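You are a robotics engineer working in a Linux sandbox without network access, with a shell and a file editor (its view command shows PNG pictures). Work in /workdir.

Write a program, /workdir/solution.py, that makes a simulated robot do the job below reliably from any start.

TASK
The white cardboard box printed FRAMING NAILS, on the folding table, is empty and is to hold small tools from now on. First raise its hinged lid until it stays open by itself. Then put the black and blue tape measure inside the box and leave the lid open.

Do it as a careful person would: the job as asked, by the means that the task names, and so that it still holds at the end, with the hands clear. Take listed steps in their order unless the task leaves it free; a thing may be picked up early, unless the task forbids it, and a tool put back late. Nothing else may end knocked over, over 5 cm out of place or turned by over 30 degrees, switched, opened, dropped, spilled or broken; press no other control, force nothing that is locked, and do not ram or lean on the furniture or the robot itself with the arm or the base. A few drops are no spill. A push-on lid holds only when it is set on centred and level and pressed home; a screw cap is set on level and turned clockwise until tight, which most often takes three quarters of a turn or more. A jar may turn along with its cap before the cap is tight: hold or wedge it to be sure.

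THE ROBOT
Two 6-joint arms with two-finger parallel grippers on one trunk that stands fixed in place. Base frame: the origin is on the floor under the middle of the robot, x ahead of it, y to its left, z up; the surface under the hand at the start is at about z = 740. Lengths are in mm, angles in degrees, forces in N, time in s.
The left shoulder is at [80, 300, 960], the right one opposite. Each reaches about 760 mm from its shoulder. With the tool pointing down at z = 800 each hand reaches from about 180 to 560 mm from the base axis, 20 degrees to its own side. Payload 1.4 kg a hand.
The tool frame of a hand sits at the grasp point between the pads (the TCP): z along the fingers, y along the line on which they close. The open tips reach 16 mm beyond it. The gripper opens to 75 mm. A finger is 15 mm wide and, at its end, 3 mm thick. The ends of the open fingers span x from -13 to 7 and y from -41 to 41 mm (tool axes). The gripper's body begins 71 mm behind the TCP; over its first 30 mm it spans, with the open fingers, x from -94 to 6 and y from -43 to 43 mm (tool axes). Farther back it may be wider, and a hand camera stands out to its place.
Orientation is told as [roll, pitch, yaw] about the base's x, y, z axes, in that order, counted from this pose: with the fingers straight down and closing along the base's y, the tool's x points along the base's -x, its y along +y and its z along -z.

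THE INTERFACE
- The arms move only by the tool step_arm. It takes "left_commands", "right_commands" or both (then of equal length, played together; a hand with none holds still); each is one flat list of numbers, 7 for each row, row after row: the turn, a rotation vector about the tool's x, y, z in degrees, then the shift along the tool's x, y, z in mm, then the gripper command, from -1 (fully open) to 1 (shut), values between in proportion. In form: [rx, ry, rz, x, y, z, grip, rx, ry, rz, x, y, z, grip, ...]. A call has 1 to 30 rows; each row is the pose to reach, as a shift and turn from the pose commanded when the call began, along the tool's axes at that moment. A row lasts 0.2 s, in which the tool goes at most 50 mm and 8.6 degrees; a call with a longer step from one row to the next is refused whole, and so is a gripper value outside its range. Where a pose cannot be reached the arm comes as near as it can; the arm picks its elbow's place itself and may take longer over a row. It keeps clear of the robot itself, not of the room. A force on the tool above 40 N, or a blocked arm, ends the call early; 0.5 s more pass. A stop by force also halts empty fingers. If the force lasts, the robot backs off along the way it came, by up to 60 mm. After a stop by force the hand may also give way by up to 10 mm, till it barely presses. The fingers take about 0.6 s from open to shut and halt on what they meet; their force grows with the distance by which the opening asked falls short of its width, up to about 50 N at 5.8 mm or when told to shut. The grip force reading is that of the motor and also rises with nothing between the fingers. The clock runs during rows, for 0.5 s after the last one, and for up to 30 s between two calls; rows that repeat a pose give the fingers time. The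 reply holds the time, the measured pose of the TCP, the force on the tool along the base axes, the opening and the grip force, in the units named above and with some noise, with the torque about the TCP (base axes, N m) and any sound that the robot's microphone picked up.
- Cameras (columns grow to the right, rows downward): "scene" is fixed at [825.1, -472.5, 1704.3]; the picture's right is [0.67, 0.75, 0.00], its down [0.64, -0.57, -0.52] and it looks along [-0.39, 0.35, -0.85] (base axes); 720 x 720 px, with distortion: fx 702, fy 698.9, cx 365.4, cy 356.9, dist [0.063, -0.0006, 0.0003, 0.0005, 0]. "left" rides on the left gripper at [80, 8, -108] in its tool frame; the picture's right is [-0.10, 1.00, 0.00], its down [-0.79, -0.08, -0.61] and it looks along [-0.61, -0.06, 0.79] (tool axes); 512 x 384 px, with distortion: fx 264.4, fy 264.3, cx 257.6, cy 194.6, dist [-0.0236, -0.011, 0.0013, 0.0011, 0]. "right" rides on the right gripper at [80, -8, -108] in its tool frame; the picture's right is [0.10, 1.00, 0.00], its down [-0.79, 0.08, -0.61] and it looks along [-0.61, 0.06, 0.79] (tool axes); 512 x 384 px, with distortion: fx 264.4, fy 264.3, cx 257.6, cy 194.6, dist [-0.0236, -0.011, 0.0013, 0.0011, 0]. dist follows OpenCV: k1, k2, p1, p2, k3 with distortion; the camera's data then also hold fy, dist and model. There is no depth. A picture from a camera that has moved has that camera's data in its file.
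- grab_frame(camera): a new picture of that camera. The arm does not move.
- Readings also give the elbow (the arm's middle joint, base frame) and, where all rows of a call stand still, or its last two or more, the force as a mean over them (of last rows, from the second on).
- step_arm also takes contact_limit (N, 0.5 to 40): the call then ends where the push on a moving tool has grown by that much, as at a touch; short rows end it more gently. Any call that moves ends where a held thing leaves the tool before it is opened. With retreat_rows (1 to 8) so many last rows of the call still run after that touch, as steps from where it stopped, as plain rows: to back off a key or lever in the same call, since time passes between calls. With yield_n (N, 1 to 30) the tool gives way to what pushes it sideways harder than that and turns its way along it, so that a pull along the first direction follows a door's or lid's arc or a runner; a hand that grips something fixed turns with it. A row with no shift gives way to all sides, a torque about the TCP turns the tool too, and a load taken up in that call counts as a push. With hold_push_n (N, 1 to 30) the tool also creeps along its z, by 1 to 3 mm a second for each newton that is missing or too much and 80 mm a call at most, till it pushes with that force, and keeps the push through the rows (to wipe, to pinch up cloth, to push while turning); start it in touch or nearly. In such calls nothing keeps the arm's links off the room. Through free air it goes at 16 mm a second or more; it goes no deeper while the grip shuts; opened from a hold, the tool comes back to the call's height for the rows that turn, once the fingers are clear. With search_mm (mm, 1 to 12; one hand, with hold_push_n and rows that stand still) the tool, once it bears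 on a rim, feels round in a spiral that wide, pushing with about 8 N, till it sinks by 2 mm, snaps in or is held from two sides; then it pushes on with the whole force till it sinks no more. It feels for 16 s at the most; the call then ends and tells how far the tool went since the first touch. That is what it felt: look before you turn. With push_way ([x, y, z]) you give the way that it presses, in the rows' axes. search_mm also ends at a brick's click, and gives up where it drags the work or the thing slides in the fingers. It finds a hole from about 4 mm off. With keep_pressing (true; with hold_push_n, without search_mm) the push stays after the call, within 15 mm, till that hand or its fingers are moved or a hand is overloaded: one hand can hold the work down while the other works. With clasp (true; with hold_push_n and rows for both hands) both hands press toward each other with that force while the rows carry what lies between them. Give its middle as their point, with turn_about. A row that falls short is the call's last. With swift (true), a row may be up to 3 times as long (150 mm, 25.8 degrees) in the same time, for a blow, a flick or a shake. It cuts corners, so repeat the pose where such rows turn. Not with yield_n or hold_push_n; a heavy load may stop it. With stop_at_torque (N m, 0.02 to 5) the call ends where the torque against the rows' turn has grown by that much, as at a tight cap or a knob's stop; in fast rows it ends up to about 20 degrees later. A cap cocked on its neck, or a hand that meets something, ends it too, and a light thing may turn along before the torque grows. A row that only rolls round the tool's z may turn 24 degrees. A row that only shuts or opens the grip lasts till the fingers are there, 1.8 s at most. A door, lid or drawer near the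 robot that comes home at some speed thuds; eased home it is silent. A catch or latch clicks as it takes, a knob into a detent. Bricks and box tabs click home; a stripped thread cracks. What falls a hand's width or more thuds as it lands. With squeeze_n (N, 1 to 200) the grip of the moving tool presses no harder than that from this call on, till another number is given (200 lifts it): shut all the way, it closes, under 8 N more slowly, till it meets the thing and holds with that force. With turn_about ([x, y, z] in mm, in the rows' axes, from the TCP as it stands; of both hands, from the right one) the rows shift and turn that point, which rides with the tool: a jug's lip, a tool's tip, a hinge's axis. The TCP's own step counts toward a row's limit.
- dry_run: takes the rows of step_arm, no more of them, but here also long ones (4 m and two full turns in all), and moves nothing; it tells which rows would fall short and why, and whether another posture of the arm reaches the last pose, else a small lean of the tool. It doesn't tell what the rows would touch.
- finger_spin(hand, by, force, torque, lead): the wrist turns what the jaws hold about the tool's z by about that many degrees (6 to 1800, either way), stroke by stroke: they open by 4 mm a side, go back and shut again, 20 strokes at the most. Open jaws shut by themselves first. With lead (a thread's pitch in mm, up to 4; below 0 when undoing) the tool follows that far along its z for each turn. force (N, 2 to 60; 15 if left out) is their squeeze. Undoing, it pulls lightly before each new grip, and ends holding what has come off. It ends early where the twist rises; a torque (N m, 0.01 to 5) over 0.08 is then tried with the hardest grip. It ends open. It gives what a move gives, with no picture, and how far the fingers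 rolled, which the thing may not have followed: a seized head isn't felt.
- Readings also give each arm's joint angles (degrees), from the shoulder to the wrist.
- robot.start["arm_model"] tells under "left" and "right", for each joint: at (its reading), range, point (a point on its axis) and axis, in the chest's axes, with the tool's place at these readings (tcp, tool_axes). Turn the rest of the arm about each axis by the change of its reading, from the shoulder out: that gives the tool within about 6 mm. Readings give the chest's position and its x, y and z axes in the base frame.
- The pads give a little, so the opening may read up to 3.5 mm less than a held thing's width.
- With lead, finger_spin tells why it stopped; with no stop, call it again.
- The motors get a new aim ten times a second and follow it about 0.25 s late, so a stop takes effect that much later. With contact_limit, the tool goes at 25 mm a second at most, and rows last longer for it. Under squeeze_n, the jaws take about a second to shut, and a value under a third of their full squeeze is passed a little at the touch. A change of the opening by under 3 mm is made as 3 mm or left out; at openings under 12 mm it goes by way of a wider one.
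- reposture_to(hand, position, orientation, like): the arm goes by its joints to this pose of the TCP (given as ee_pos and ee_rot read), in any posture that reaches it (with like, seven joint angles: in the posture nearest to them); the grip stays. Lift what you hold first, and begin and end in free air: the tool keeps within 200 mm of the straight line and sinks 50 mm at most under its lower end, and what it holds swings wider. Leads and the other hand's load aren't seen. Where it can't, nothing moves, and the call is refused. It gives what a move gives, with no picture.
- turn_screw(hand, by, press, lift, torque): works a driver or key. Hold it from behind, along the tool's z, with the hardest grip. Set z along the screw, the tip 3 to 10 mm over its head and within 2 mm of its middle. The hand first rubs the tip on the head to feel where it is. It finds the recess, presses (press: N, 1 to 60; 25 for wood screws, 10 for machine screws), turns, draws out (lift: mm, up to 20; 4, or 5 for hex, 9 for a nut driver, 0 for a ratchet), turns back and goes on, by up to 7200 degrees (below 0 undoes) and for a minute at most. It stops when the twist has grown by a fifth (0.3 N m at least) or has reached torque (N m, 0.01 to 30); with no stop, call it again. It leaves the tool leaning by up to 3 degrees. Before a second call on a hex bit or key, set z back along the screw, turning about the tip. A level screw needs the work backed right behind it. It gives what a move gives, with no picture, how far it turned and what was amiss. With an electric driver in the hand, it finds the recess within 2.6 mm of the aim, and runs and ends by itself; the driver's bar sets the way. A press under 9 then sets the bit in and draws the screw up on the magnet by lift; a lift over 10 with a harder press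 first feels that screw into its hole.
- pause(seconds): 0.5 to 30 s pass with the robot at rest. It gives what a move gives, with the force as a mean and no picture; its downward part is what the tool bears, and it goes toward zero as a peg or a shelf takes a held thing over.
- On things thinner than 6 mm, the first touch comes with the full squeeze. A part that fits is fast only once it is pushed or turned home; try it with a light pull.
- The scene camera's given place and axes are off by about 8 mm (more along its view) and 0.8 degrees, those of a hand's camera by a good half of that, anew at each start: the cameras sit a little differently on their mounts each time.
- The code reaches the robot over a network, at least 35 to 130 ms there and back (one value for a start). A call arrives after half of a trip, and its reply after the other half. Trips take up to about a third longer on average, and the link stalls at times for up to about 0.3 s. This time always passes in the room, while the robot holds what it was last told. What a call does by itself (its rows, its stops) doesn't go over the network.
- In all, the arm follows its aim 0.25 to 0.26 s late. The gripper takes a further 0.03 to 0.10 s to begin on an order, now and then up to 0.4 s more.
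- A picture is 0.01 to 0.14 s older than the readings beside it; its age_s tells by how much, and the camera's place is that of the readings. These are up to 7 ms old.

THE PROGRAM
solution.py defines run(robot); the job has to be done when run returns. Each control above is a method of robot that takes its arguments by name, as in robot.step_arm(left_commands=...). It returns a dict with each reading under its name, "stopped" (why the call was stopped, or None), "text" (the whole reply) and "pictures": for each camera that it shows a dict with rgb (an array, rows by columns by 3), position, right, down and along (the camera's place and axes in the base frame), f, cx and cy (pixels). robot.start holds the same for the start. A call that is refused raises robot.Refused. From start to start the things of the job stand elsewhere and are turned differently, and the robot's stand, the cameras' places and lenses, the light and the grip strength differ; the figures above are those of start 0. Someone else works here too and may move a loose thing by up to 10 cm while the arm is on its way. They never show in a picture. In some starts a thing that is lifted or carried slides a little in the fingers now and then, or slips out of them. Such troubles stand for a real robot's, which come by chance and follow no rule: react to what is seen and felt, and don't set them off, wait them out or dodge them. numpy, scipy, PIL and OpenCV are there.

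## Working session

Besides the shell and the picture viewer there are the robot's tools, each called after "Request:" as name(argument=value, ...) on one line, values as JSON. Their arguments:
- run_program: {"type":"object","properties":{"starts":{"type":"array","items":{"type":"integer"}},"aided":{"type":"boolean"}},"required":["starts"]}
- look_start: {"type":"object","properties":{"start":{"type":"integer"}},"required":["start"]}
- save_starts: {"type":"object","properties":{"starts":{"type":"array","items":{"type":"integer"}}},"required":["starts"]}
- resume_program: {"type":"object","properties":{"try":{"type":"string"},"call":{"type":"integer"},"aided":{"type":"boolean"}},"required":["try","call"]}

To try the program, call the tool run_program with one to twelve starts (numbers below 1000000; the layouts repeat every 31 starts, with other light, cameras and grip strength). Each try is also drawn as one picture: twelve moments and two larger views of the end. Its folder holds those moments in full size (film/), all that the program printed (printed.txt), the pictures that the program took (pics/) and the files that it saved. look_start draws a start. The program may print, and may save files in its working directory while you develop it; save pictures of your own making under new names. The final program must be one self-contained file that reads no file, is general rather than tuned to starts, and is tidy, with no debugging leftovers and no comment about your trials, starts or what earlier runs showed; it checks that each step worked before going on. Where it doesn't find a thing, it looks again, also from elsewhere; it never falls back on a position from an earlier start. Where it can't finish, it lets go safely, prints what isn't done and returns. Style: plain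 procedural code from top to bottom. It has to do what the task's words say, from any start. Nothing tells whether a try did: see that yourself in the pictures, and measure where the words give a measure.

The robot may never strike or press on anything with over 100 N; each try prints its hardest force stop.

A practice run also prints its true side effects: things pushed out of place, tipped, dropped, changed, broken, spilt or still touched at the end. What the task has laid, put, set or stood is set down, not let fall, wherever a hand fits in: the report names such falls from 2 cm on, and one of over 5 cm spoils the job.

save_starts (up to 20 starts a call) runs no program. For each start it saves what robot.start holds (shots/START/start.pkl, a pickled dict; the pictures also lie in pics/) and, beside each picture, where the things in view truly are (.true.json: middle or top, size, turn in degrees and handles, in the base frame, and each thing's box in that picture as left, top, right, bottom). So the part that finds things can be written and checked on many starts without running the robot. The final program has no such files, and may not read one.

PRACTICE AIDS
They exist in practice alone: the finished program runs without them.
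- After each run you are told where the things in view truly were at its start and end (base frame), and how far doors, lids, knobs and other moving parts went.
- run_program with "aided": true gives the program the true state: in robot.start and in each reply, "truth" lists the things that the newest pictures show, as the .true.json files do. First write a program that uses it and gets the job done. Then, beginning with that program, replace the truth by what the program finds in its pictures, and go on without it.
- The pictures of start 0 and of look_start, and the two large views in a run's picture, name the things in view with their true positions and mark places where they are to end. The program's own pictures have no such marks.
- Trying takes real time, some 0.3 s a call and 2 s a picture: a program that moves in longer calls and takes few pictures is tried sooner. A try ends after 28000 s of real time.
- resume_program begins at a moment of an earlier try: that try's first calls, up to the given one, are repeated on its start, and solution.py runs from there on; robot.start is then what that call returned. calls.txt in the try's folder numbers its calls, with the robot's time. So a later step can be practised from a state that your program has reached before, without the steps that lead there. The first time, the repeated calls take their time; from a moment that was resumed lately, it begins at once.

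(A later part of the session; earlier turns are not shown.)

```bash
cd /workdir/dev && wc -l src/*.py dbg.py && cat src/a_head.py src/f_job.py
```

```text
   80 src/a_head.py
  176 src/b_vis.py
  110 src/b_zbox.py
   96 src/c_tape.py
  382 src/d_plan.py
   65 src/d_ztall.py
  107 src/e_move.py
  295 src/f_job.py
   43 dbg.py
 1354 total
"""Open the FRAMING NAILS box by the tab of its lid and set the tape measure down inside it.

Lengths are in mm and angles in degrees. A pose is a position and a matrix whose columns are its axes.
"""
import base64
import itertools
import zlib

import cv2
import numpy as np
from scipy.ndimage import map_coordinates
from scipy.optimize import least_squares, minimize
from scipy.spatial.transform import Rotation

X, Y, Z = np.eye(3)
HANDS = ('right', 'left')
TABLE = 740.0
TABLE_MIDDLE = np.array([480.0, 0.0, TABLE])

# The box. Its frame sits in the middle of the hinge: x along it, y toward the tab, z up.
BOX_HALF_LENGTH, BOX_DEPTH, BOX_HEIGHT, BOX_FLOOR = 117.5, 161.0, 85.0, 3.0
TAB_HALF_WIDTH, TAB_END = 25.0, 175.0
LID_THICKNESS = 2.0
LID_AIM, LID_OPEN_ENOUGH, LID_STOP = 120.0, 104.0, 125.0
# The lettering on the lid, one bit for each square millimetre.
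LETTERING_BITS = (
    'eNrtWDtuHSEUHYQUurCBSGwkCttKYc0Quci2RnLhMluYyIVbpNdgiXADA5e/Yvs5UlKYxm/OGy6Hc7/Py/K+/r/1aYEB'
    'WwkcPbZRMAN2C87/IeCXTZi8g9NgwFzCxAPAHt4PIGJ3wMIhMmAqYvwOqA7fBWyPGHtwNBzMA5ZYEXAynEcDppNBAJE5'
    'INMNOHKQ+KVwDLENMeYoYvkiiyVoZry5p6Crp/iZNli0wxolvyRsrzARr44aROx8EA3Gz02yeIujINJljKEg+WpRJdNd'
    'gySPkfpqyWPN1TbEjjF0ZljtYly1i1kiXbsYCbYujgRZ6+KTzOl2Ux2I8WZ7X79g7c+4Flmb4a1yXq9gr4gbCKY7NUkC'
    'i+kV5Gb5Oiro1mWioL5WQTl67NytRrGkurLK+BQW+g0KDgQljAQFzEhPsFk0y9lrcJi/TbCPNz7BnhNTjxgxkxdnabBO'
    'sO21WVxfqGdfx2BdlnIM8nuwfQyKx/O8ppOIS8psVQiKp4jJI9XIYM9GDtymGhkOtNvJgcLCkAs9RFRpO7KCRCeVhCkK'
    'esDFrCoKZhdv+zq4WBg5xCB1mSDLwsGPvQp+lXYcZbPDHRMXT7pQW+k+YDMbY5DAJAbl0Ek6l/UksFB/7gLDnBo0mIt2'
    'j9qgTnZVvZUmu32SNNUBCcoqZDLBKt5yq6OFPcl7+KTeFM3b+J9kGPKuywxV1ykY47En+IrUnqWxnNRBMXExVyNBto8E'
    'WddJ2nHL5fezqkm2dh5ML7atLn6sywytXFwiJJ4nmpLCToJNSfFPNnaZoiBNh4QvTNeLg3o3JUkUzlxrJmiyAkXBPbuI'
    'd9NMOIT3CspRwXAI0ZNOYv7QSd64Nj1piW+ZZmatzoxppQbMTzM342Slh1Cmk5b4YoLTaYbNp5n9Wk3hJ96YHhWZkyBT'
    'pQAjQWF4vhEq6H+H5PjFQi3ge2mJ93CJ2GO+Jf9mkrqXMg8eNsXnr2Ee9Pe2sp8HrTTMdPOgYZbYliCx1OaEQILWd0bZ'
    'dZLVt2eh+lIkFe/kFUrsrCuSfOe5GZPURZmmB0WCNlr2VJZMcE2WIeLxwGR5O0r/E7fRstReCDzw4jAWKXSF2hsj0Bdq'
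    'dw4gbQx6npvqXOxLghiSRC0f8+9s9v6/hn+1fgO4OVaR')
LETTERING = np.unpackbits(np.frombuffer(zlib.decompress(base64.b64decode(LETTERING_BITS)), np.uint8))
LETTERING = cv2.GaussianBlur(LETTERING[:235 * 161].reshape(235, 161).T.astype(np.float32), (0, 0), 0.9)


def turn(axis, degrees):
    """Rotation matrices about a unit axis, one for each angle."""
    angle = np.radians(np.asarray(degrees, float))[..., None, None]
    cross = np.cross(np.eye(3), axis)
    return np.eye(3) + np.sin(angle) * cross + (1 - np.cos(angle)) * (cross @ cross)


def inverse(axes):
    return np.swapaxes(axes, -1, -2)


def angle_between(a, b):
    return np.degrees(np.arccos(np.clip(((a * b).sum((-1, -2)) - 1) / 2, -1, 1)))


def grid(*ranges):
    return np.array(list(itertools.product(*ranges)), float)


def box_axes(box):
    return turn(Z, box['yaw'])


def lid_axes(box):
    return turn(Z, box['yaw']) @ turn(X, box['lid'])


def box_middle(box):
    return box['at'] + box_axes(box) @ [0, BOX_DEPTH / 2, 0]


def lid_is_open(box):
    return box['lid'] >= LID_OPEN_ENOUGH


def in_box(box, point):
    return bool((np.abs((point - box_middle(box)) @ box_axes(box))[:2] < [BOX_HALF_LENGTH, BOX_DEPTH / 2]).all())

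# ---------------------------------------------------------------- looking

def survey(world):
    """Draw both arms in, and take pictures of the table from each hand on the way."""
    pictures = []
    for hand in HANDS:
        for swing in (-20, 45):
            travel(world, hand, arm_frames(hand, folded(hand, swing))[:2], FULL_OPENING)
            pictures.append(snap(world, hand))
    return pictures


def view_from_hand(world, spot):
    """A picture of the spot from a hand that goes over it, or None."""
    view = plan_view(world, spot)
    return snap(world, view[0]) if view and reach_out(world, *view, FULL_OPENING) else None


def spots_round(near):
    """Places to look at, one after the other, for something that should be near a point."""
    spots = grid((280, 430, 580), range(-360, 361, 180), [TABLE + 30])
    return [np.r_[near[:2], TABLE + 30], *spots[np.argsort(np.linalg.norm(spots - near, axis=1))]]


def arms_in_front(world):
    return [part for hand in HANDS for part in arm_blocks(world, hand)]


def look_for_box(world, pictures):
    """Find the box in the pictures or else from a hand; tells whether it was found."""
    box, before = None, world['box']
    for picture in pictures:
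        box = box or find_box(picture, before, arms_in_front(world))
    for spot in [] if box else spots_round(box_middle(before) if before else TABLE_MIDDLE)[:4 if before else None]:
        picture = view_from_hand(world, spot + 60 * Z)
        box = picture and find_box(picture, before, [])
        if box:
            break
    dbg(world, 'box', dbg_box(world, box))
    world['box'] = box or before
    return bool(box)


def tape_is_in_box(world):
    return bool(world['tape']) and in_box(world['box'], world['tape']['at'])


def saw_tape(world, tape):
    world['tape'] = tape
    if tape:
        world['tape_seen_at'] = tape['at']
    dbg(world, 'tape', dbg_tape(world, tape))
    return tape


def look_for_tape(world, scene):
    """Find the tape measure in the scene's picture or else from a hand; where it is hidden, it is taken to have stayed."""
    if world['tape']:
        return saw_tape(world, find_tape(scene, world['tape']['at'], 130) or world['tape'])
    if saw_tape(world, find_tape(scene, TABLE_MIDDLE, 450, ruled_out=world['ruled_out'])):
        return world['tape']
    in_the_box = [box_middle(world['box']) - 50 * Z] if lid_is_open(world['box']) else []
    first, *others = spots_round(world['tape_seen_at'])
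    for spot in [first] + in_the_box + others:
        picture = view_from_hand(world, spot)
        if picture and saw_tape(world, find_tape(picture, spot, 200)):
            return world['tape']
    return None


def box_has_stayed(world):
    """Look whether the box is still where it was, and if not, take note of its new place."""
    box = find_box(snap(world, 'scene'), world['box'], arms_in_front(world))
    dbg(world, 'stay', dbg_box(world, box))
    if box and box_has_moved(world['box'], box):
        world['box'] = box
        return False
    return True


# ---------------------------------------------------------------- raising the lid

def raise_lid(world):
    """Hook the shut fingertips under the tab and take it round the hinge; gives up where something is amiss."""
    box, plan = world['box'], plan_lid(world)
    if not plan:
        return
    hand, origin, skew = plan['hand'], box['at'], np.eye(3)
    dbg(world, hand, 'lid plan %.1f %s' % (plan['cost'], np.round(plan['dbg'], 1)))
    if not reach_out(world, hand, plan['look'], 0):
        return
    count, seen_origin, seen_axes = read_lid_from_hand(snap(world, hand), box)
    if count >= 25:
        position, skew = world['pose'][hand][0], lid_axes(box) @ seen_axes.T
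        origin = position + skew @ (seen_origin - position)
    dbg(world, hand, 'lettering %d off %s skew %.1f' % (count, (origin - box['at']).round(), angle_between(skew, np.eye(3))))
    if np.linalg.norm(origin - box['at']) > 50 or angle_between(skew, np.eye(3)) > 13 or not box_has_stayed(world):
        return
    axes = skew.T @ box_axes(box) @ plan['axes']
    outside, under, *arc, away = [(origin + box_axes(box) @ place, axes) for place in plan['places']]
    above = (outside[0] + 50 * Z, axes)
    if not (move(world, hand, [above], 0) and move(world, hand, [outside], 0) and settle(world, hand, outside, 0, 3)
            and box_has_stayed(world)):
        move(world, hand, [above], 0)
        return
    if not (move(world, hand, [under], 0, 10) and settle(world, hand, under, 0, 2.5)):
        move(world, hand, [outside, above], 0)
        return
    if move(world, hand, arc, 0, 14):
        move(world, hand, [away], 0)
        world['box'] = dict(box, lid=LID_AIM)
    else:
        move(world, hand, [(world['pose'][hand][0] - 60 * axes[:, 2], axes)], 0)
        world['box'] = find_box(snap(world, 'scene'), box, arms_in_front(world)) or box


# ---------------------------------------------------------------- carrying the tape measure

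def aim_at_tape(world, take):
    """Look at the tape measure from the hand, then again from nearer; gives the pose to grip it in, or None."""
    hand, (point, across, width) = take['hand'], grip_on(world['tape'])
    twist = take['heading'] - across
    for allowed, trust, share in ((55, 1.0, 0.65), (25, 0.6, 0)):
        if not saw_tape(world, find_tape(snap(world, hand), point, 130, TABLE + BOX_FLOOR * take['from_box'])):
            world['ruled_out'].append(point)
            return None
        new_point, new_across, new_width = grip_on(world['tape'])
        turned = (new_across - across + 90) % 180 - 90
        if np.linalg.norm(new_point - point) > allowed or abs(turned) > 25 or new_width != width:
            return None
        point, across = point + trust * (new_point - point), across + 0.5 * turned
        axes = pointing(across + twist, take['tilt'])
        if share:
            nearer = (point + share * way_out(axes, take['from_box']), axes)
            move(world, hand, [nearer], FULL_OPENING, 15)
            settle(world, hand, nearer, FULL_OPENING, 5)
    return point, axes


def take_tape(world):
    """Grip the tape measure where it is; gives the plan by which it is held, or None."""
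    for _ in range(4):
        take = world['tape'] and plan_take(world)
        if not take or take['cost'] >= 100:
            return None
        hand, axes = take['hand'], pointing(take['heading'], take['tilt'])
        out = way_out(axes, take['from_box'])
        dbg(world, hand, 'take %.1f heading %.0f tilt %.0f inside %s' % (take['cost'], take['heading'], take['tilt'], take['inside']))
        if not reach_out(world, hand, (grip_on(world['tape'])[0] + out, axes), FULL_OPENING):
            return None
        grip = aim_at_tape(world, take)
        if not grip:
            continue
        if move(world, hand, [grip], FULL_OPENING, 8) and settle(world, hand, grip, FULL_OPENING, 4):
            move(world, hand, [world['pose'][hand]], 0, rest=3)
            dbg(world, hand, 'gripped %.1f err %s' % (world['opening'][hand], (world['pose'][hand][0] - grip[0]).round(1)))
            if -8 < world['opening'][hand] - take['width'] < (15 if take['width'] < 50 else 5):
                world['holder'], world['tape'] = hand, None
                return take
            move(world, hand, [world['pose'][hand]], FULL_OPENING, rest=3)
        move(world, hand, [(grip[0] + out, grip[1])], FULL_OPENING, 15)
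    return None


def still_held(world):
    """Whether the tape measure is still between the fingers; if not, it has to be looked for below them."""
    hand = world['holder']
    if hand and world['opening'][hand] < 15:
        dbg(world, hand, 'LOST')
        world['holder'], world['tape_seen_at'] = None, world['pose'][hand][0]
    return bool(world['holder'])


def feel_down(world, hand, pose):
    """Lower the held tape measure till the tool no longer follows; tells how far above the pose that is."""
    move(world, hand, [(pose[0] + 15 * Z, pose[1])], 0, 8, contact_limit=14)
    lag = 0
    for _ in range(30):
        height = world['pose'][hand][0][2]
        if lag > 11 or height < pose[0][2] - 25 or not still_held(world):
            break
        move(world, hand, [(np.r_[pose[0][:2], height - 5], pose[1])], 0)
        sunk = height - world['pose'][hand][0][2]
        lag = lag + 5 - sunk if sunk < 2.5 else 0
        dbg(world, hand, 'down %.1f sunk %.1f fz %.1f' % (world['pose'][hand][0][2] - pose[0][2], sunk, world['reply'][hand + '_force'][2]))
    return world['pose'][hand][0][2] - pose[0][2]


def set_down(world, take, pose, inside):
    """Set the tape measure down from right above the pose, let go and draw back; tells whether that was done."""
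    hand, opening = take['hand'], min(take['width'] + LET_GO, FULL_OPENING)
    out = (pose[0] + way_out(pose[1], inside), pose[1])
    if not inside:
        move(world, hand, [(pose[0] + LIFT_OFF * Z, pose[1])], 0, 15)
    if feel_down(world, hand, pose) > 35 or not still_held(world):
        move(world, hand, [out], 0, 15)
        return False
    position, axes = world['pose'][hand]
    move(world, hand, [(position + 7 * Z, axes)], 0)
    move(world, hand, [world['pose'][hand]], opening, rest=3)
    world['holder'], world['tape_seen_at'] = None, position
    dbg(world, hand, 'let go')
    move(world, hand, [(world['pose'][hand][0] + way_out(axes, inside), axes)], opening, 12)
    return True


def carry_tape(world):
    """Take the tape measure and set it down in the box, or on the way there, and look whether it is there."""
    take = take_tape(world)
    if not take:
        return
    hand = take['hand']
    cost, pose, inside = plan_put(world, take)
    position, axes = world['pose'][hand]
    home = (position, axes), take['from_box']
    lift = [(position + LIFT_OFF * Z, axes), (position + way_out(axes, take['from_box']), axes)]
    if not move(world, hand, lift, 0, 12) and still_held(world):
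        move(world, hand, lift, 0, 6)
    for attempt in range(5):
        if not still_held(world):
            return
        if cost >= 100 or attempt >= 3:
            pose, inside = home
        dbg(world, hand, 'put %.1f inside %s open %.1f' % (cost, inside, world['opening'][hand]))
        if (travel(world, hand, (pose[0] + way_out(pose[1], inside), pose[1]), 0) and still_held(world)
                and box_has_stayed(world) and set_down(world, take, pose, inside)):
            spot = world['tape_seen_at'] - 12 * Z
            picture = view_from_hand(world, spot)
            tape = picture and find_tape(picture, spot, 70, TABLE + BOX_FLOOR * inside)
            saw_tape(world, tape and dict(tape, at=np.r_[spot[:2], tape['at'][2]]))
            return
        cost, pose, inside = plan_put(world, take)


# ---------------------------------------------------------------- the job

def new_world(robot):
    """Everything that is known about the robot and the table, to begin with."""
    world = {'robot': robot, 'pose': {}, 'opening': {}, 'holder': None, 'box': None, 'tape': None,
             'tape_seen_at': TABLE_MIDDLE, 'ruled_out': [], 'tall': [],
             'lead': {hand: np.zeros(6) for hand in HANDS},
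             'parked': {hand: arm_frames(hand, folded(hand, 45))[:2] for hand in HANDS},
             'finger_match': {hand: -(MOUNT_ERRORS ** 2).sum(1) / 5000 for hand in HANDS}}
    pictures = note(world, robot.start)['pictures']
    world['eye'] = np.asarray(pictures['scene']['position'], float)
    world['mount'] = {hand: seen_from(pictures[hand], *world['pose'][hand]) for hand in HANDS}
    return world


def lid_would_hinder(world):
    """Whether the tape measure stands where the raised lid would keep the hands from it."""
    now = plan_take(world)
    return not now['inside'] and now['cost'] < plan_take(with_lid_open(world))['cost'] - 2


def do_job(world):
    """Look, do the next step, and look again, till both steps hold; gives what is left undone."""
    pictures = [corrected(world, hand, world['robot'].start['pictures'][hand]) for hand in HANDS] + survey(world)
    moved_aside = False
    for _ in range(12):
        for hand in HANDS:
            park(world, hand)
        scene = snap(world, 'scene')
        if not look_for_box(world, [scene] + pictures):
            return 'the box was not found'
        if not tape_is_in_box(world):
            look_for_tape(world, scene)
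        if pictures:
            world['tall'], pictures = map_tall_things(world, pictures + [scene]), []
        world['bare'] = bare_spots(world, scene)
        if lid_is_open(world['box']):
            if tape_is_in_box(world):
                return None
            if not world['tape']:
                return 'the tape measure was not found'
            carry_tape(world)
        elif world['tape'] and not moved_aside and lid_would_hinder(world):
            moved_aside = True
            carry_tape(world)
        else:
            raise_lid(world)
        if world['holder']:
            break
    return 'the tape measure is not in the box' if lid_is_open(world['box']) else 'the lid is not open'


def run(robot):
    world = new_world(robot)
    try:
        undone = do_job(world)
    except robot.Refused as refusal:
        undone = f'the robot refused a move ({refusal})'
    dbg_end(world, undone)
    print(f'Not done: {undone}.' if undone else 'The lid is open and the tape measure is in the box.')
```

```bash
cd /workdir/dev && cat src/e_move.py src/d_plan.py
```

```text
# ---------------------------------------------------------------- moving

def note(world, reply):
    """Keep the newest readings."""
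    for hand in HANDS:
        if hand + '_ee_pos' in reply:
            axes = Rotation.from_euler('xyz', reply[hand + '_ee_rot'], degrees=True).as_matrix() @ DOWN
            world['pose'][hand] = np.array(reply[hand + '_ee_pos'], float), axes
            world['opening'][hand] = float(reply[hand + '_opening'])
    world['reply'] = reply
    return reply


def corrected(world, camera, picture):
    """The picture with the arms' poses, and a hand's camera put in its true place as far as that is known by now."""
    picture = dict(picture, poses=dict(world['pose']))
    if camera == 'scene':
        return picture
    if world['opening'][camera] > FULL_OPENING - 1:
        world['finger_match'][camera] += finger_match(dict(world['mount'][camera], rgb=picture['rgb']))
    error = MOUNT_ERRORS[world['finger_match'][camera].argmax()]
    return dict(picture, position=picture['position'] - world['pose'][camera][1] @ error)


def snap(world, camera):
    picture = corrected(world, camera, note(world, world['robot'].grab_frame(camera=camera))['pictures'][camera])
    dbg_keep(world, camera, picture)
    return picture


def move(world, hand, poses, opening, step=25.0, rest=0, **limits):
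    """Take the tool through the poses, leading each joint by its friction; tells whether it went without a stop."""
    way = [world['pose'][hand]]
    for position, axes in poses:
        last_position, last_axes = way[-1]
        twist = Rotation.from_matrix(last_axes.T @ axes).as_rotvec(degrees=True)
        count = int(max(np.linalg.norm(position - last_position) / step, np.linalg.norm(twist) / 6)) + 1
        way += [(last_position + share * (position - last_position),
                 last_axes @ Rotation.from_rotvec(share * twist, degrees=True).as_matrix())
                for share in np.arange(1, count + 1) / count]
    joints = joints_for(hand, *map(np.array, zip(*way + way[-1:] * rest)))[0]
    lead = [world['lead'][hand]]
    for change in np.diff(joints, axis=0):
        lead.append(np.clip(lead[-1] + np.clip(3 * change, -JOINT_FRICTION, JOINT_FRICTION), -JOINT_FRICTION, JOINT_FRICTION))
    positions, axes, _ = arm_frames(hand, np.clip(joints + lead, JOINT_LOW, JOINT_HIGH))
    for first in range(0, len(joints) - 1, 30):
        part = slice(first + 1, first + 31)
        turns = Rotation.from_matrix(axes[first].T @ axes[part]).as_rotvec(degrees=True)
        rows = np.c_[turns, (positions[part] - positions[first]) @ axes[first],
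                     np.full(len(turns), 1 - 2 * opening / FULL_OPENING)]
        try:
            reply = note(world, world['robot'].step_arm(**{hand + '_commands': rows.ravel().tolist()}, **limits))
        except world['robot'].Refused:
            dbg(world, hand, 'REFUSED %s' % np.round(rows, 1).tolist())
            return False
        world['lead'][hand] = np.zeros(6) if reply['stopped'] else lead[part][-1]
        if reply['stopped']:
            dbg(world, hand, 'STOP ' + str(reply['stopped']))
            return False
    return True


def settle(world, hand, pose, opening, within=2.0):
    """Make up for the sag and friction of the joints; tells whether the tool is about at the pose."""
    for _ in range(3):
        if np.linalg.norm(world['pose'][hand][0] - pose[0]) < within or not move(world, hand, [pose], opening):
            break
    return np.linalg.norm(world['pose'][hand][0] - pose[0]) < 10


def travel(world, hand, pose, opening):
    """Go to a pose by a way that keeps clear of everything; tells whether the tool got there."""
    way = plan_way(world, hand, joints_for(hand, *pose)[0], max(opening, world['opening'][hand]))
    if way is None:
        dbg(world, hand, 'NO WAY')
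        return False
    positions, axes, _ = arm_frames(hand, way)
    effort = np.maximum(np.linalg.norm(np.diff(positions, axis=0), axis=1) / 27, angle_between(axes[1:], axes[:-1]) / 5.5)
    effort = np.r_[0, np.cumsum(effort + 1e-6)]
    even = np.linspace(0, effort[-1], int(effort[-1]) + 2)[1:]
    positions, axes, _ = arm_frames(hand, np.stack([np.interp(even, effort, angles) for angles in way.T], 1))
    return move(world, hand, zip(positions, axes), opening, 30) and settle(world, hand, pose, opening, 5)


def folded(hand, swing):
    """The joint angles of an arm that is drawn in high over the table and swung out to its own side."""
    return np.array([np.sign(SHOULDERS[hand][1]) * swing, -25, 115, 55, 0, 0], float)


def park(world, hand):
    """Fold the arm away, where it hides the least from the scene camera; tells whether it got there."""
    joints = np.array([folded(hand, swing) for swing in (45, 30, 60, 15, 75, 90)])
    centres, radii = arm_balls(hand, joints, FULL_OPENING)
    cost = 0.05 * np.arange(len(joints)) + shortfall(clearance(world, hand, centres, radii, box_blocks(world['box'])), 5, 50)
    for sight in [box_middle(world['box']) if world['box'] else TABLE_MIDDLE, world['tape_seen_at']]:
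        ray = (world['eye'] - sight) / np.linalg.norm(world['eye'] - sight)
        aside = (np.linalg.norm(np.cross(centres - sight, ray), axis=-1) - radii).min(-1)
        cost += (np.maximum(170 - aside, 0) / 100) ** 2
    pose = world['parked'][hand] = arm_frames(hand, joints[cost.argmin()])[:2]
    return np.linalg.norm(world['pose'][hand][0] - pose[0]) < 15 or travel(world, hand, pose, FULL_OPENING)


def reach_out(world, hand, pose, opening):
    """Travel with one hand after the other has been put away."""
    park(world, other_hand(hand))
    return travel(world, hand, pose, opening)

# ---------------------------------------------------------------- the arms

DOWN = np.diag([-1.0, 1.0, -1.0])
SHOULDERS = {'left': np.array([60.0, 300.0, 960.0]), 'right': np.array([60.0, -300.0, 960.0])}
SHOULDER_OFFSET, UPPER_ARM, FOREARM, WRIST_LINK, FOREARM_CRANK = 20.0, 264.0, 252.3, 73.8, 13.8
WRIST_CENTRE = np.array([-43.2, 0.0, -166.8])
JOINT_LOW = np.array([-140, -88, 2, -88, -88, -118])
JOINT_HIGH = np.array([140, 118, 175, 88, 88, 118])
JOINT_FRICTION = np.array([0.15, 0.45, 0.3, 0.35, 0.27, 0.25])
FULL_OPENING = 75.0
FINGERTIP = np.array([0.0, 0.0, 16.0])

# Balls (x, y, z, radius) that cover the hand, in the tool frame; a finger's y counts from its pad.
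FINGER_BALLS = np.array([[-2, 1, 10, 7], [-7, 2, -2, 11], [-6, 6, -19, 12], [-25, 3, -17, 10], [-9, 12, -40, 16],
                         [-38, 10, -39, 14], [-9, 16, -56, 16], [-45, 16, -57, 16], [-78, 16, -55, 16]], float)
BODY_BALLS = np.array([[-17, 26, -78, 23], [-17, -26, -78, 23], [-70, 26, -78, 25], [-70, -26, -78, 25],
                       [-43, 0, -105, 33], [-43, 0, -140, 32], [-43, 0, -170, 34],
                       [5, 0, -118, 10], [25, 0, -118, 10], [45, 0, -118, 10], [65, 0, -119, 11], [92, 0, -121, 23]], float)
HELD_BALL = [0, 0, 8, 48]
FINGER_COUNT = 2 * len(FINGER_BALLS)
CAMERA_BALLS = slice(FINGER_COUNT + 8, FINGER_COUNT + len(BODY_BALLS))
WRIST_BALLS = slice(FINGER_COUNT + len(BODY_BALLS), FINGER_COUNT + len(BODY_BALLS) + 5)


def other_hand(hand):
    return HANDS[1 - HANDS.index(hand)]


def joints_for(hand, position, axes):
    """Joint angles for tool poses, and how many degrees of room the tightest joint has left."""
    wrist = position + axes @ WRIST_CENTRE - SHOULDERS[hand]
    swing = np.arctan2(wrist[..., 1], wrist[..., 0])
    local = inverse(turn(Z, np.degrees(swing))) @ axes
    side = np.arcsin(np.clip(local[..., 1, 2], -1, 1))
    pitch = np.arctan2(local[..., 0, 2], local[..., 2, 2]) % (2 * np.pi)
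    roll = np.arctan2(local[..., 1, 0], local[..., 1, 1])
    out = np.hypot(wrist[..., 0], wrist[..., 1]) - SHOULDER_OFFSET - WRIST_LINK * np.sin(pitch)
    up = wrist[..., 2] - WRIST_LINK * np.cos(pitch)
    bend = np.arccos(np.clip((out ** 2 + up ** 2 - UPPER_ARM ** 2 - FOREARM ** 2) / (2 * UPPER_ARM * FOREARM), -1, 1))
    lean = np.arctan2(out, up) - np.arctan2(FOREARM * np.sin(bend), UPPER_ARM + FOREARM * np.cos(bend))
    joints = np.degrees(np.stack([swing, lean, bend, pitch - lean - bend, side, roll], -1))
    joints += [0, 0, FOREARM_CRANK, -FOREARM_CRANK, 0, 0]
    stretch_left = (UPPER_ARM + FOREARM - np.hypot(out, up)) / 2
    return joints, np.minimum(np.minimum(joints - JOINT_LOW, JOINT_HIGH - joints).min(-1), stretch_left)


def arm_frames(hand, joints):
    """The tool's pose at the joint angles, and the centres of balls that cover the arm behind the hand."""
    swing = turn(Z, joints[..., 0])
    pitches = np.cumsum(joints[..., 1:4], -1) - [0, FOREARM_CRANK, 0]
    upper, fore, link = (swing @ turn(Y, pitches[..., k]) for k in range(3))
    shoulder = SHOULDERS[hand] + SHOULDER_OFFSET * swing[..., 0]
    elbow = shoulder + UPPER_ARM * upper[..., 2]
    knuckle = elbow + FOREARM * fore[..., 2]
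    wrist = knuckle + WRIST_LINK * link[..., 2]
    axes = link @ turn(-X, joints[..., 4]) @ turn(Z, joints[..., 5])
    centres = [wrist - 62 * link[..., 0], knuckle] + [knuckle + (elbow - knuckle) * k / 5 for k in range(1, 6)]
    return wrist - axes @ WRIST_CENTRE, axes, np.stack(centres, -2)


def arm_balls(hand, joints, opening, held=()):
    """Centres and radii of balls that cover the fingers, the hand, the arm and what is held, in that order."""
    position, axes, arm = arm_frames(hand, joints)
    finger = FINGER_BALLS + [0, opening / 2, 0, 0]
    tool = np.vstack([finger, finger * [1, -1, 1, 1], BODY_BALLS, np.reshape(held, (-1, 4))])
    centres = position[..., None, :] + tool[:, :3] @ inverse(axes)
    cut = FINGER_COUNT + len(BODY_BALLS)
    return (np.concatenate([centres[..., :cut, :], arm, centres[..., cut:, :]], -2),
            np.r_[tool[:cut, 3], 38, 48, np.full(5, 44), tool[cut:, 3]])


# ---------------------------------------------------------------- what is in the way

def block(middle, half, axes=np.eye(3), rounding=0.0):
    return np.asarray(middle, float), axes, np.asarray(half, float), rounding


LOW_CLUTTER, BLACK_CLUTTER, BLUE_CLUTTER = 30.0, 205.0, 260.0
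CELL_SIZE = 15
CELLS = grid(range(100, 1001, CELL_SIZE), range(-900, 901, CELL_SIZE), [TABLE]).reshape(61, 121, 3)
STAND = [block([0, 0, 865], [125, 420, 30]), block([0, 0, 1200], [0, 0, 400], rounding=35), block([0, 0, 420], [70, 70, 420])]


def wall_blocks(box):
    axes, low = box_axes(box), -BOX_HEIGHT / 2
    ends = [block(box['at'] + axes @ [x, BOX_DEPTH / 2, low], [1.5, BOX_DEPTH / 2, -low], axes)
            for x in (1.5 - BOX_HALF_LENGTH, BOX_HALF_LENGTH - 1.5)]
    return ends + [block(box['at'] + axes @ [0, y, low], [BOX_HALF_LENGTH, 1.5, -low], axes) for y in (1.5, BOX_DEPTH - 1.5)]


def lid_blocks(box):
    axes = lid_axes(box)
    return [block(box['at'] + axes @ [0, reach / 2, 1], [half, reach / 2, 1], axes)
            for half, reach in ((BOX_HALF_LENGTH, BOX_DEPTH), (TAB_HALF_WIDTH, TAB_END))]


def box_blocks(box):
    return wall_blocks(box) + lid_blocks(box) if box else []


def tape_blocks(tape):
    return [block(tape['at'], TAPE_HALF - 10, tape['axes'], 10)] if tape else []


def arm_blocks(world, hand):
    centres, radii = arm_balls(hand, joints_for(hand, *world['pose'][hand])[0], FULL_OPENING)
    coarse = [4, 13, FINGER_COUNT + 4, CAMERA_BALLS.stop - 1, WRIST_BALLS.start, WRIST_BALLS.start + 1, -4, -2]
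    return [block(centres[k], [0, 0, 0], rounding=radii[k] + 35) for k in coarse]


def gaps(centres, radii, blocks):
    """How far each ball is from the nearest block."""
    nearest = np.full(centres.shape[:-1], 1e3)
    for middle, axes, half, rounding in blocks:
        outside = np.maximum(np.abs((centres - middle) @ axes) - half, 0)
        nearest = np.minimum(nearest, np.sqrt(np.einsum('...i,...i', outside, outside)) - rounding)
    return nearest - radii


def clearance(world, hand, centres, radii, blocks):
    """The least gap between an arm and the blocks, the other things on the table, and the rest of the robot."""
    gap = gaps(centres, radii, blocks + STAND + arm_blocks(world, other_hand(hand)))
    cells = np.moveaxis((centres[..., :2] - CELLS[0, 0, :2]) / CELL_SIZE, -1, 0)
    for top, distances in world['tall']:
        aside = map_coordinates(distances, cells, order=1, mode='nearest')
        gap = np.minimum(gap, np.hypot(aside, np.maximum(centres[..., 2] - top, 0)) - radii)
    body = slice(FINGER_COUNT, WRIST_BALLS.stop)
    low = (centres[..., body, 2] - radii[body]).min(-1) - TABLE - LOW_CLUTTER
    between = np.linalg.norm(centres[..., CAMERA_BALLS, None, :] - centres[..., None, WRIST_BALLS, :], axis=-1)
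    own = (between - radii[CAMERA_BALLS, None] - radii[WRIST_BALLS]).min((-1, -2))
    return np.minimum(np.minimum(gap.min(-1), low), 3 * own)


def shortfall(value, least, plenty):
    """A cost that is 0 where the value is plenty, 1 where it is just enough, and rises steeply below that."""
    lack = np.maximum(plenty - value, 0) / (plenty - least)
    return lack ** 2 + 120 * np.maximum(lack - 1, 0)


def plan_way(world, hand, goal, opening):
    """Joint angles along a way from the hand's present pose to the goal that keeps clear, or None."""
    start = joints_for(hand, *world['pose'][hand])[0]
    chance = np.random.default_rng(0)
    scatter = chance.normal(size=(400, 2, 6)) * np.linspace(0, 1, 400)[:, None, None] * [22, 22, 22, 30, 25, 25]
    along = chance.uniform(0, 0.4, (400, 2, 1)) * [[1], [-1]] + [[0], [1]]
    vias = np.clip(start + (goal - start) * along + scatter, JOINT_LOW + [8, 8, 35, 8, 8, 8], JOINT_HIGH - 8)
    corners = np.concatenate([np.tile(start, (400, 1, 1)), vias, np.tile(goal, (400, 1, 1))], 1)
    share = np.linspace(0, 1, 12, endpoint=False)[:, None]
    ways = (corners[:, :-1, None] * (1 - share) + corners[:, 1:, None] * share).reshape(400, -1, 6)
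    ways = np.concatenate([ways, corners[:, -1:]], 1)
    centres, radii = arm_balls(hand, ways, opening, HELD_BALL if world['holder'] == hand else ())
    gap = clearance(world, hand, centres, radii, box_blocks(world['box']) + tape_blocks(world['tape']))
    gap = np.minimum(gap, 2 * ((centres[..., 2] - radii).min(-1) - TABLE - LOW_CLUTTER))
    travelled = np.cumsum(np.linalg.norm(np.diff(centres, axis=1, prepend=centres[:, :1]), axis=-1).max(-1), 1)
    left = travelled[:, -1:] - travelled
    wanted = np.minimum(60, np.minimum(gap[:, :1] + 0.4 * travelled, gap[:, -1:] + 0.4 * left))
    cost = travelled[:, -1] / 400 + (np.maximum(wanted - gap, 0).max(1) / 15) ** 2
    cost += 100 * (gap < np.minimum(wanted - 4, 15)).any(1)
    return ways[cost.argmin()] if cost.min() < 100 else None


# ---------------------------------------------------------------- planning the lid

def shut_finger_skin():
    """Points on the outside of the shut fingers, from their tip."""
    back = np.arange(0, 75, 2.0)
    flare = np.interp(back, [0, 6, 16, 43, 56, 61], [-9, -13, -22, -43, -65, -90])
    half = np.interp(back, [0, 11, 21, 35, 56, 66], [3, 5.5, 7.5, 13, 25, 30])
    return np.array([[x, side * y, -b] for b, f, h in zip(back, flare, half) for side in (1, -1)
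                     for x, y in ((6, h), (6, h / 3), ((6 + f) / 2, h), (f, 0.6 * h))])


SKIN = shut_finger_skin()


def depth_under_lid(axes, reach, aside=0.0):
    """How far under the lid the fingertip is when the fingers touch it; axes and reach are the lid's."""
    skin = SKIN @ inverse(axes)
    x, y = np.abs(skin[..., 0] + aside), skin[..., 1] + reach[..., None]
    under = ((x < TAB_HALF_WIDTH) & (y < TAB_END)) | ((x < BOX_HALF_LENGTH) & (y < BOX_DEPTH))
    return np.where(under, skin[..., 2], -100).max(-1)


def hooking_ways(box):
    """Ways to raise the lid with the shut fingertips under its tab, in the box's frame.

    Gives the tool's axes, its places (outside, under the tab, along the arc, backed off), the lid's
    angle at each place, and a cost that grows where the finger is steep or has little hold.
    """
    heading, tilt, roll = grid(range(-90, 91, 10), range(30, 81, 5), range(-180, 180, 10)).T
    axes = turn(Z, heading - 90) @ turn(-Y, tilt) @ DOWN @ turn(Z, roll)
    skin = SKIN @ inverse(axes)
    first = BOX_DEPTH + 1 - np.where(skin[..., 2] < 45, skin[..., 1], 100).min(-1)

    def reach(angle):
        inward = np.interp(angle, [72, 100], [0, 1]) if box['lid'] < 20 else 1
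        return (first - np.interp(angle, [8, 65], [-1, 4])) * (1 - inward) + 145 * inward

    on_lid, start = turn(X, box['lid']).T @ axes, reach(box['lid'])
    depth = depth_under_lid(on_lid, start)
    slope = np.hypot((depth - depth_under_lid(on_lid, start + 8)) / 8,
                     (depth_under_lid(on_lid, start, 6) - depth_under_lid(on_lid, start, -6)) / 12)
    hold = sum(depth_under_lid(on_lid, start + miss) > -50 for miss in range(1, 15))
    cost = shortfall(-slope, -1.8, -0.5) + shortfall(-depth, -40, -15) + shortfall(hold, 9, 13)
    axes, first, cost = axes[cost <= 3], first[cost <= 3], cost[cost <= 3]
    angles = np.linspace(box['lid'], LID_AIM, int(np.ceil((LID_AIM - box['lid']) / 9)) + 1)
    arc = [np.c_[0 * first, reach(a), -depth_under_lid(turn(X, a).T @ axes, reach(a))] @ turn(X, a).T for a in angles]
    lid = turn(X, box['lid'])
    under = arc[0] - np.interp(box['lid'], [20, 35], [12, 35]) * lid[:, 2] - lid[:, 1]
    back = -axes[:, :, 2] * [1, 1, 0] / np.linalg.norm(axes[:, :2, 2], axis=1, keepdims=True)
    tips = [under + (back * [45, 15, 0] + [0, 20 if box['lid'] < 20 else 45, 0]) @ lid.T, under] + arc + [arc[-1] - 45 * turn(X, LID_AIM)[:, 2]]
    return axes, np.stack(tips, 1) - (axes @ FINGERTIP)[:, None], np.r_[angles[0], angles[0], angles, LID_AIM], cost


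def marks_in_view(world, hand, position, axes, box):
    """How well the hand's camera, with the fingers shut, would see the lettering from these poses."""
    camera = world['mount'][hand]
    lid = lid_axes(box)
    points = (box['at'] + MARK_POINTS @ lid.T - position[..., None, :]) @ axes
    rays = points - camera['position']
    rays /= np.linalg.norm(rays, axis=-1, keepdims=True)
    seen = in_picture(camera, project(camera, points), 30)
    for ball in np.vstack([FINGER_BALLS, FINGER_BALLS * [1, -1, 1, 1], BODY_BALLS[:4]]):
        seen &= np.linalg.norm(np.cross(rays, ball[:3] - camera['position']), axis=-1) > ball[3] + 4
    facing = -np.einsum('...mi,...i->...m', rays, lid[:, 2] @ axes)
    return (seen * np.clip((facing - 0.3) / 0.3, 0, 1)).sum(-1)


def plan_look_at_lid(world, hand, outside, axes):
    """A pose near the start of the hooking from which the hand's camera reads the lettering well."""
    box = world['box']
    up, back, inward, dip = grid((50, 80, 110, 140), (0, 40, 80), (0, 40, 80), (0, 15, 30)).T
    lid = lid_axes(box)
    level = np.cross(axes[:, 2], -Z)
    looks = turn(level / np.linalg.norm(level), dip) @ axes
    places = outside + up[:, None] * Z - back[:, None] * axes[:, 2] - inward[:, None] * lid[:, 1]
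    joints, room = joints_for(hand, places, looks)
    cost = 3 * shortfall(marks_in_view(world, hand, places, looks, box), 10, 45) + shortfall(room, 5, 12)
    cost += shortfall(clearance(world, hand, *arm_balls(hand, joints, 0), box_blocks(box) + tape_blocks(world['tape'])), 20, 40)
    cost += np.linalg.norm(places - outside, axis=1) / 150 + dip / 40
    return cost.min(), (places[cost.argmin()], looks[cost.argmin()])


def plan_lid(world):
    """The hand, the pose to look from and the way of the tool that raise the lid best, or None."""
    box = world['box']
    axes, places, angles, cost = hooking_ways(box)
    tool_axes, tool_places = box_axes(box) @ axes, box['at'] + places @ box_axes(box).T
    plans = []
    for hand in HANDS:
        joints, room = joints_for(hand, tool_places, np.repeat(tool_axes[:, None], len(angles), 1))
        good = np.flatnonzero(room.min(1) > 2)
        centres, radii = arm_balls(hand, joints[good], 0)
        near_box = np.min([gaps(centres[:, k, FINGER_COUNT:], radii[FINGER_COUNT:], box_blocks(dict(box, lid=angle)))
                           for k, angle in enumerate(angles)], (0, 2))
        around = clearance(world, hand, centres, radii, tape_blocks(world['tape'])).min(1)
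        total = cost[good] + 2 * shortfall(room[good].min(1), 2, 16) + 4 * shortfall(near_box, 4, 30)
        total += 2 * shortfall(around, 15, 60)
        for k in np.argsort(total)[:8]:
            way = good[k]
            look_cost, look = plan_look_at_lid(world, hand, tool_places[way, 0], tool_axes[way])
            plans.append({'cost': total[k] + look_cost, 'hand': hand, 'look': look, 'axes': axes[way],
                          'places': places[way], 'angles': angles[:],
                          'dbg': (cost[way], room[way].min(), near_box[k], around[k], look_cost)})
    best = min(plans, key=lambda plan: plan['cost'], default=None)
    return best if best and best['cost'] < 200 else None


# ---------------------------------------------------------------- planning the carry

TILTS, HEADINGS = np.arange(-45, 46, 7.5), np.arange(0, 360, 15.0)
LOOK_BACK, LIFT_OFF, OVER_RIM, LET_GO = 75.0, 45.0, 112.0, 28.0
RELAY_COST = 3.5


def pointing(heading, tilt):
    """The tool's axes with the fingers leaning toward the heading and closing across it."""
    return turn(Z, heading) @ turn(-Y, tilt) @ DOWN


def grip_height(width):
    """How high over its support the tape measure is taken: standing across its thickness, or lying across its height."""
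    return 46.0 if width < 50 else 22.0


def grip_on(tape):
    """Where to take the tape measure, the heading to close across, and its width there."""
    standing = abs(tape['axes'][2, 1]) < 0.5
    across = 1 if standing else 2
    heading = np.degrees(np.arctan2(-tape['axes'][0, across], tape['axes'][1, across]))
    width = 2 * TAPE_HALF[across]
    return tape['at'] + (grip_height(width) - TAPE_HALF[3 - across]) * Z, heading, width


def way_out(axes, inside):
    """The shift of the tool between the grip and free air: straight up in the box, else back along the fingers."""
    return 0 * axes[..., 2] + OVER_RIM * Z if inside else 25 * Z - LOOK_BACK * axes[..., 2]


def reach_costs(world, hand, points, headings, width, inside, taking):
    """For each point, heading and tilt, how awkward it is to take the tape measure there or to set it down."""
    axes = pointing(headings[:, None], TILTS)
    places = points[:, None, None, None] + way_out(axes, inside)[..., None, :] * [[0], [0], [1]] + [0 * Z, LIFT_OFF * Z, 0 * Z]
    joints, room = joints_for(hand, places, axes[:, :, None])
    cost = 2 * shortfall(room.min(-1), 4, 16) + (TILTS / 40) ** 2
    good = cost < 100
    centres, radii = arm_balls(hand, joints[good], FULL_OPENING if taking else min(width + LET_GO, FULL_OPENING))
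    cost[good] += 2 * shortfall(clearance(world, hand, centres, radii, []).min(-1), 12, 55)
    cost[good] += 4 * shortfall(gaps(centres, radii, box_blocks(world['box'])).min((-1, -2)), 0 if taking else 6, 35)
    if not taking:
        ends = points[:, None, None] + [[1], [-1]] * turn(Z, headings)[:, None, :, 0] * (TAPE_HALF[0] + 3 - width / 2)
        cost += 4 * shortfall(gaps(ends, width / 2, box_blocks(world['box'])).min(-1), 12, 42)[..., None]
    return cost


def places_to_put(world, width, height):
    """Each hand's choices to set the tape measure down, with their costs for each spot, heading and tilt.

    They lie in the open box or, to try again from there with either hand, on a bare spot of the table.
    """
    box, now = world['box'], dict(world, pose=world['parked'])
    opened = with_lid_open(now)
    floor = box_middle(box) + grid(range(-60, 61, 20), range(-24, 25, 12), [BOX_FLOOR - BOX_HEIGHT + height]) @ box_axes(box).T
    table = world['bare'] + height * Z
    put = {hand: reach_costs(opened, hand, floor, HEADINGS, width, True, False) for hand in HANDS}
    then = np.min([(reach_costs(opened, hand, table, HEADINGS, width, False, True) + put[hand].min((0, 1))).min(-1)
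                   for hand in HANDS], 0)
    then = np.minimum(then, np.roll(then, len(HEADINGS) // 2, 1))[..., None] + RELAY_COST
    return ([(hand, True, floor, put[hand]) for hand in HANDS]
            + [(hand, False, table, reach_costs(now, hand, table, HEADINGS, width, False, False) + then)
               for hand in HANDS if len(table)])


def with_lid_open(world):
    return world if lid_is_open(world['box']) else dict(world, box=dict(world['box'], lid=LID_AIM))


def plan_take(world):
    """The hand, and its heading and tilt, with which to take the tape measure so that it gets into the box best."""
    point, heading, width = grip_on(world['tape'])
    from_box, now = in_box(world['box'], point), dict(world, pose=world['parked'])
    flips, twists = (grid((0, 180), (0, -12, 12, -24, 24)) if width < 50 else grid((0, 180, 90, 270), (0,))).T
    doubt = (twists / 14) ** 2 + flips % 180 / 45
    plans = []
    for hand, inside, _, put in places_to_put(world, width, grip_height(width)):
        cost = reach_costs(with_lid_open(now) if inside else now, hand, point[None], heading + flips + twists, width,
                           from_box, True)[0] + doubt[:, None] + put.min((0, 1))
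        grasp, tilt = np.unravel_index(cost.argmin(), cost.shape)
        plans.append({'cost': cost.min(), 'hand': hand, 'heading': heading + flips[grasp] + twists[grasp],
                      'tilt': TILTS[tilt], 'inside': inside, 'from_box': from_box, 'width': width})
    return min(plans, key=lambda plan: plan['cost'])


def plan_put(world, take):
    """The cost and the pose of setting the tape measure down as it is held, and whether that is in the box."""
    plans = []
    for hand, inside, spots, cost in places_to_put(world, take['width'], grip_height(take['width'])):
        if hand == take['hand'] and (lid_is_open(world['box']) or not inside):
            cost = cost[..., TILTS == take['tilt']]
            spot, heading, _ = np.unravel_index(cost.argmin(), cost.shape)
            plans.append((cost.min(), (spots[spot], pointing(HEADINGS[heading], take['tilt'])), inside))
    return min(plans, key=lambda plan: plan[0], default=(np.inf, None, False))


def plan_view(world, spot):
    """A hand and a pose from which its camera looks down on the spot, clear of the fingers, or None."""
    heading, tilt, distance = grid(range(-120, 121, 20), (-15, 0, 15, 30, 45), (240, 280, 320)).T
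    axes, plans = pointing(heading, tilt), []
    for hand in HANDS:
        camera = world['mount'][hand]['position']
        places = spot - np.einsum('nij,nj->ni', axes, camera + distance[:, None] * [-0.33, 0, 0.94])
        joints, room = joints_for(hand, places, axes)
        blocks = box_blocks(world['box'])
        gap = clearance(dict(world, pose=world['parked']), hand, *arm_balls(hand, joints, FULL_OPENING), blocks)
        cost = shortfall(room, 4, 16) + shortfall(gap, 20, 50) + shortfall(places[:, 2], TABLE + 120, TABLE + 140)
        cost += 8 * hidden(spot + grid((-30, 30), (-30, 30), (-15,)), (places + axes @ camera)[:, None], blocks).mean(1)
        cost += ((tilt + 15) / 50) ** 2
        cost += np.linalg.norm(places - world['pose'][hand][0], axis=1) / 250 + angle_between(axes, world['pose'][hand][1]) / 90
        plans.append((cost.min(), hand, (places[cost.argmin()], axes[cost.argmin()])))
    cost, hand, pose = min(plans, key=lambda plan: plan[0])
    return (hand, pose) if cost < 100 else None
```

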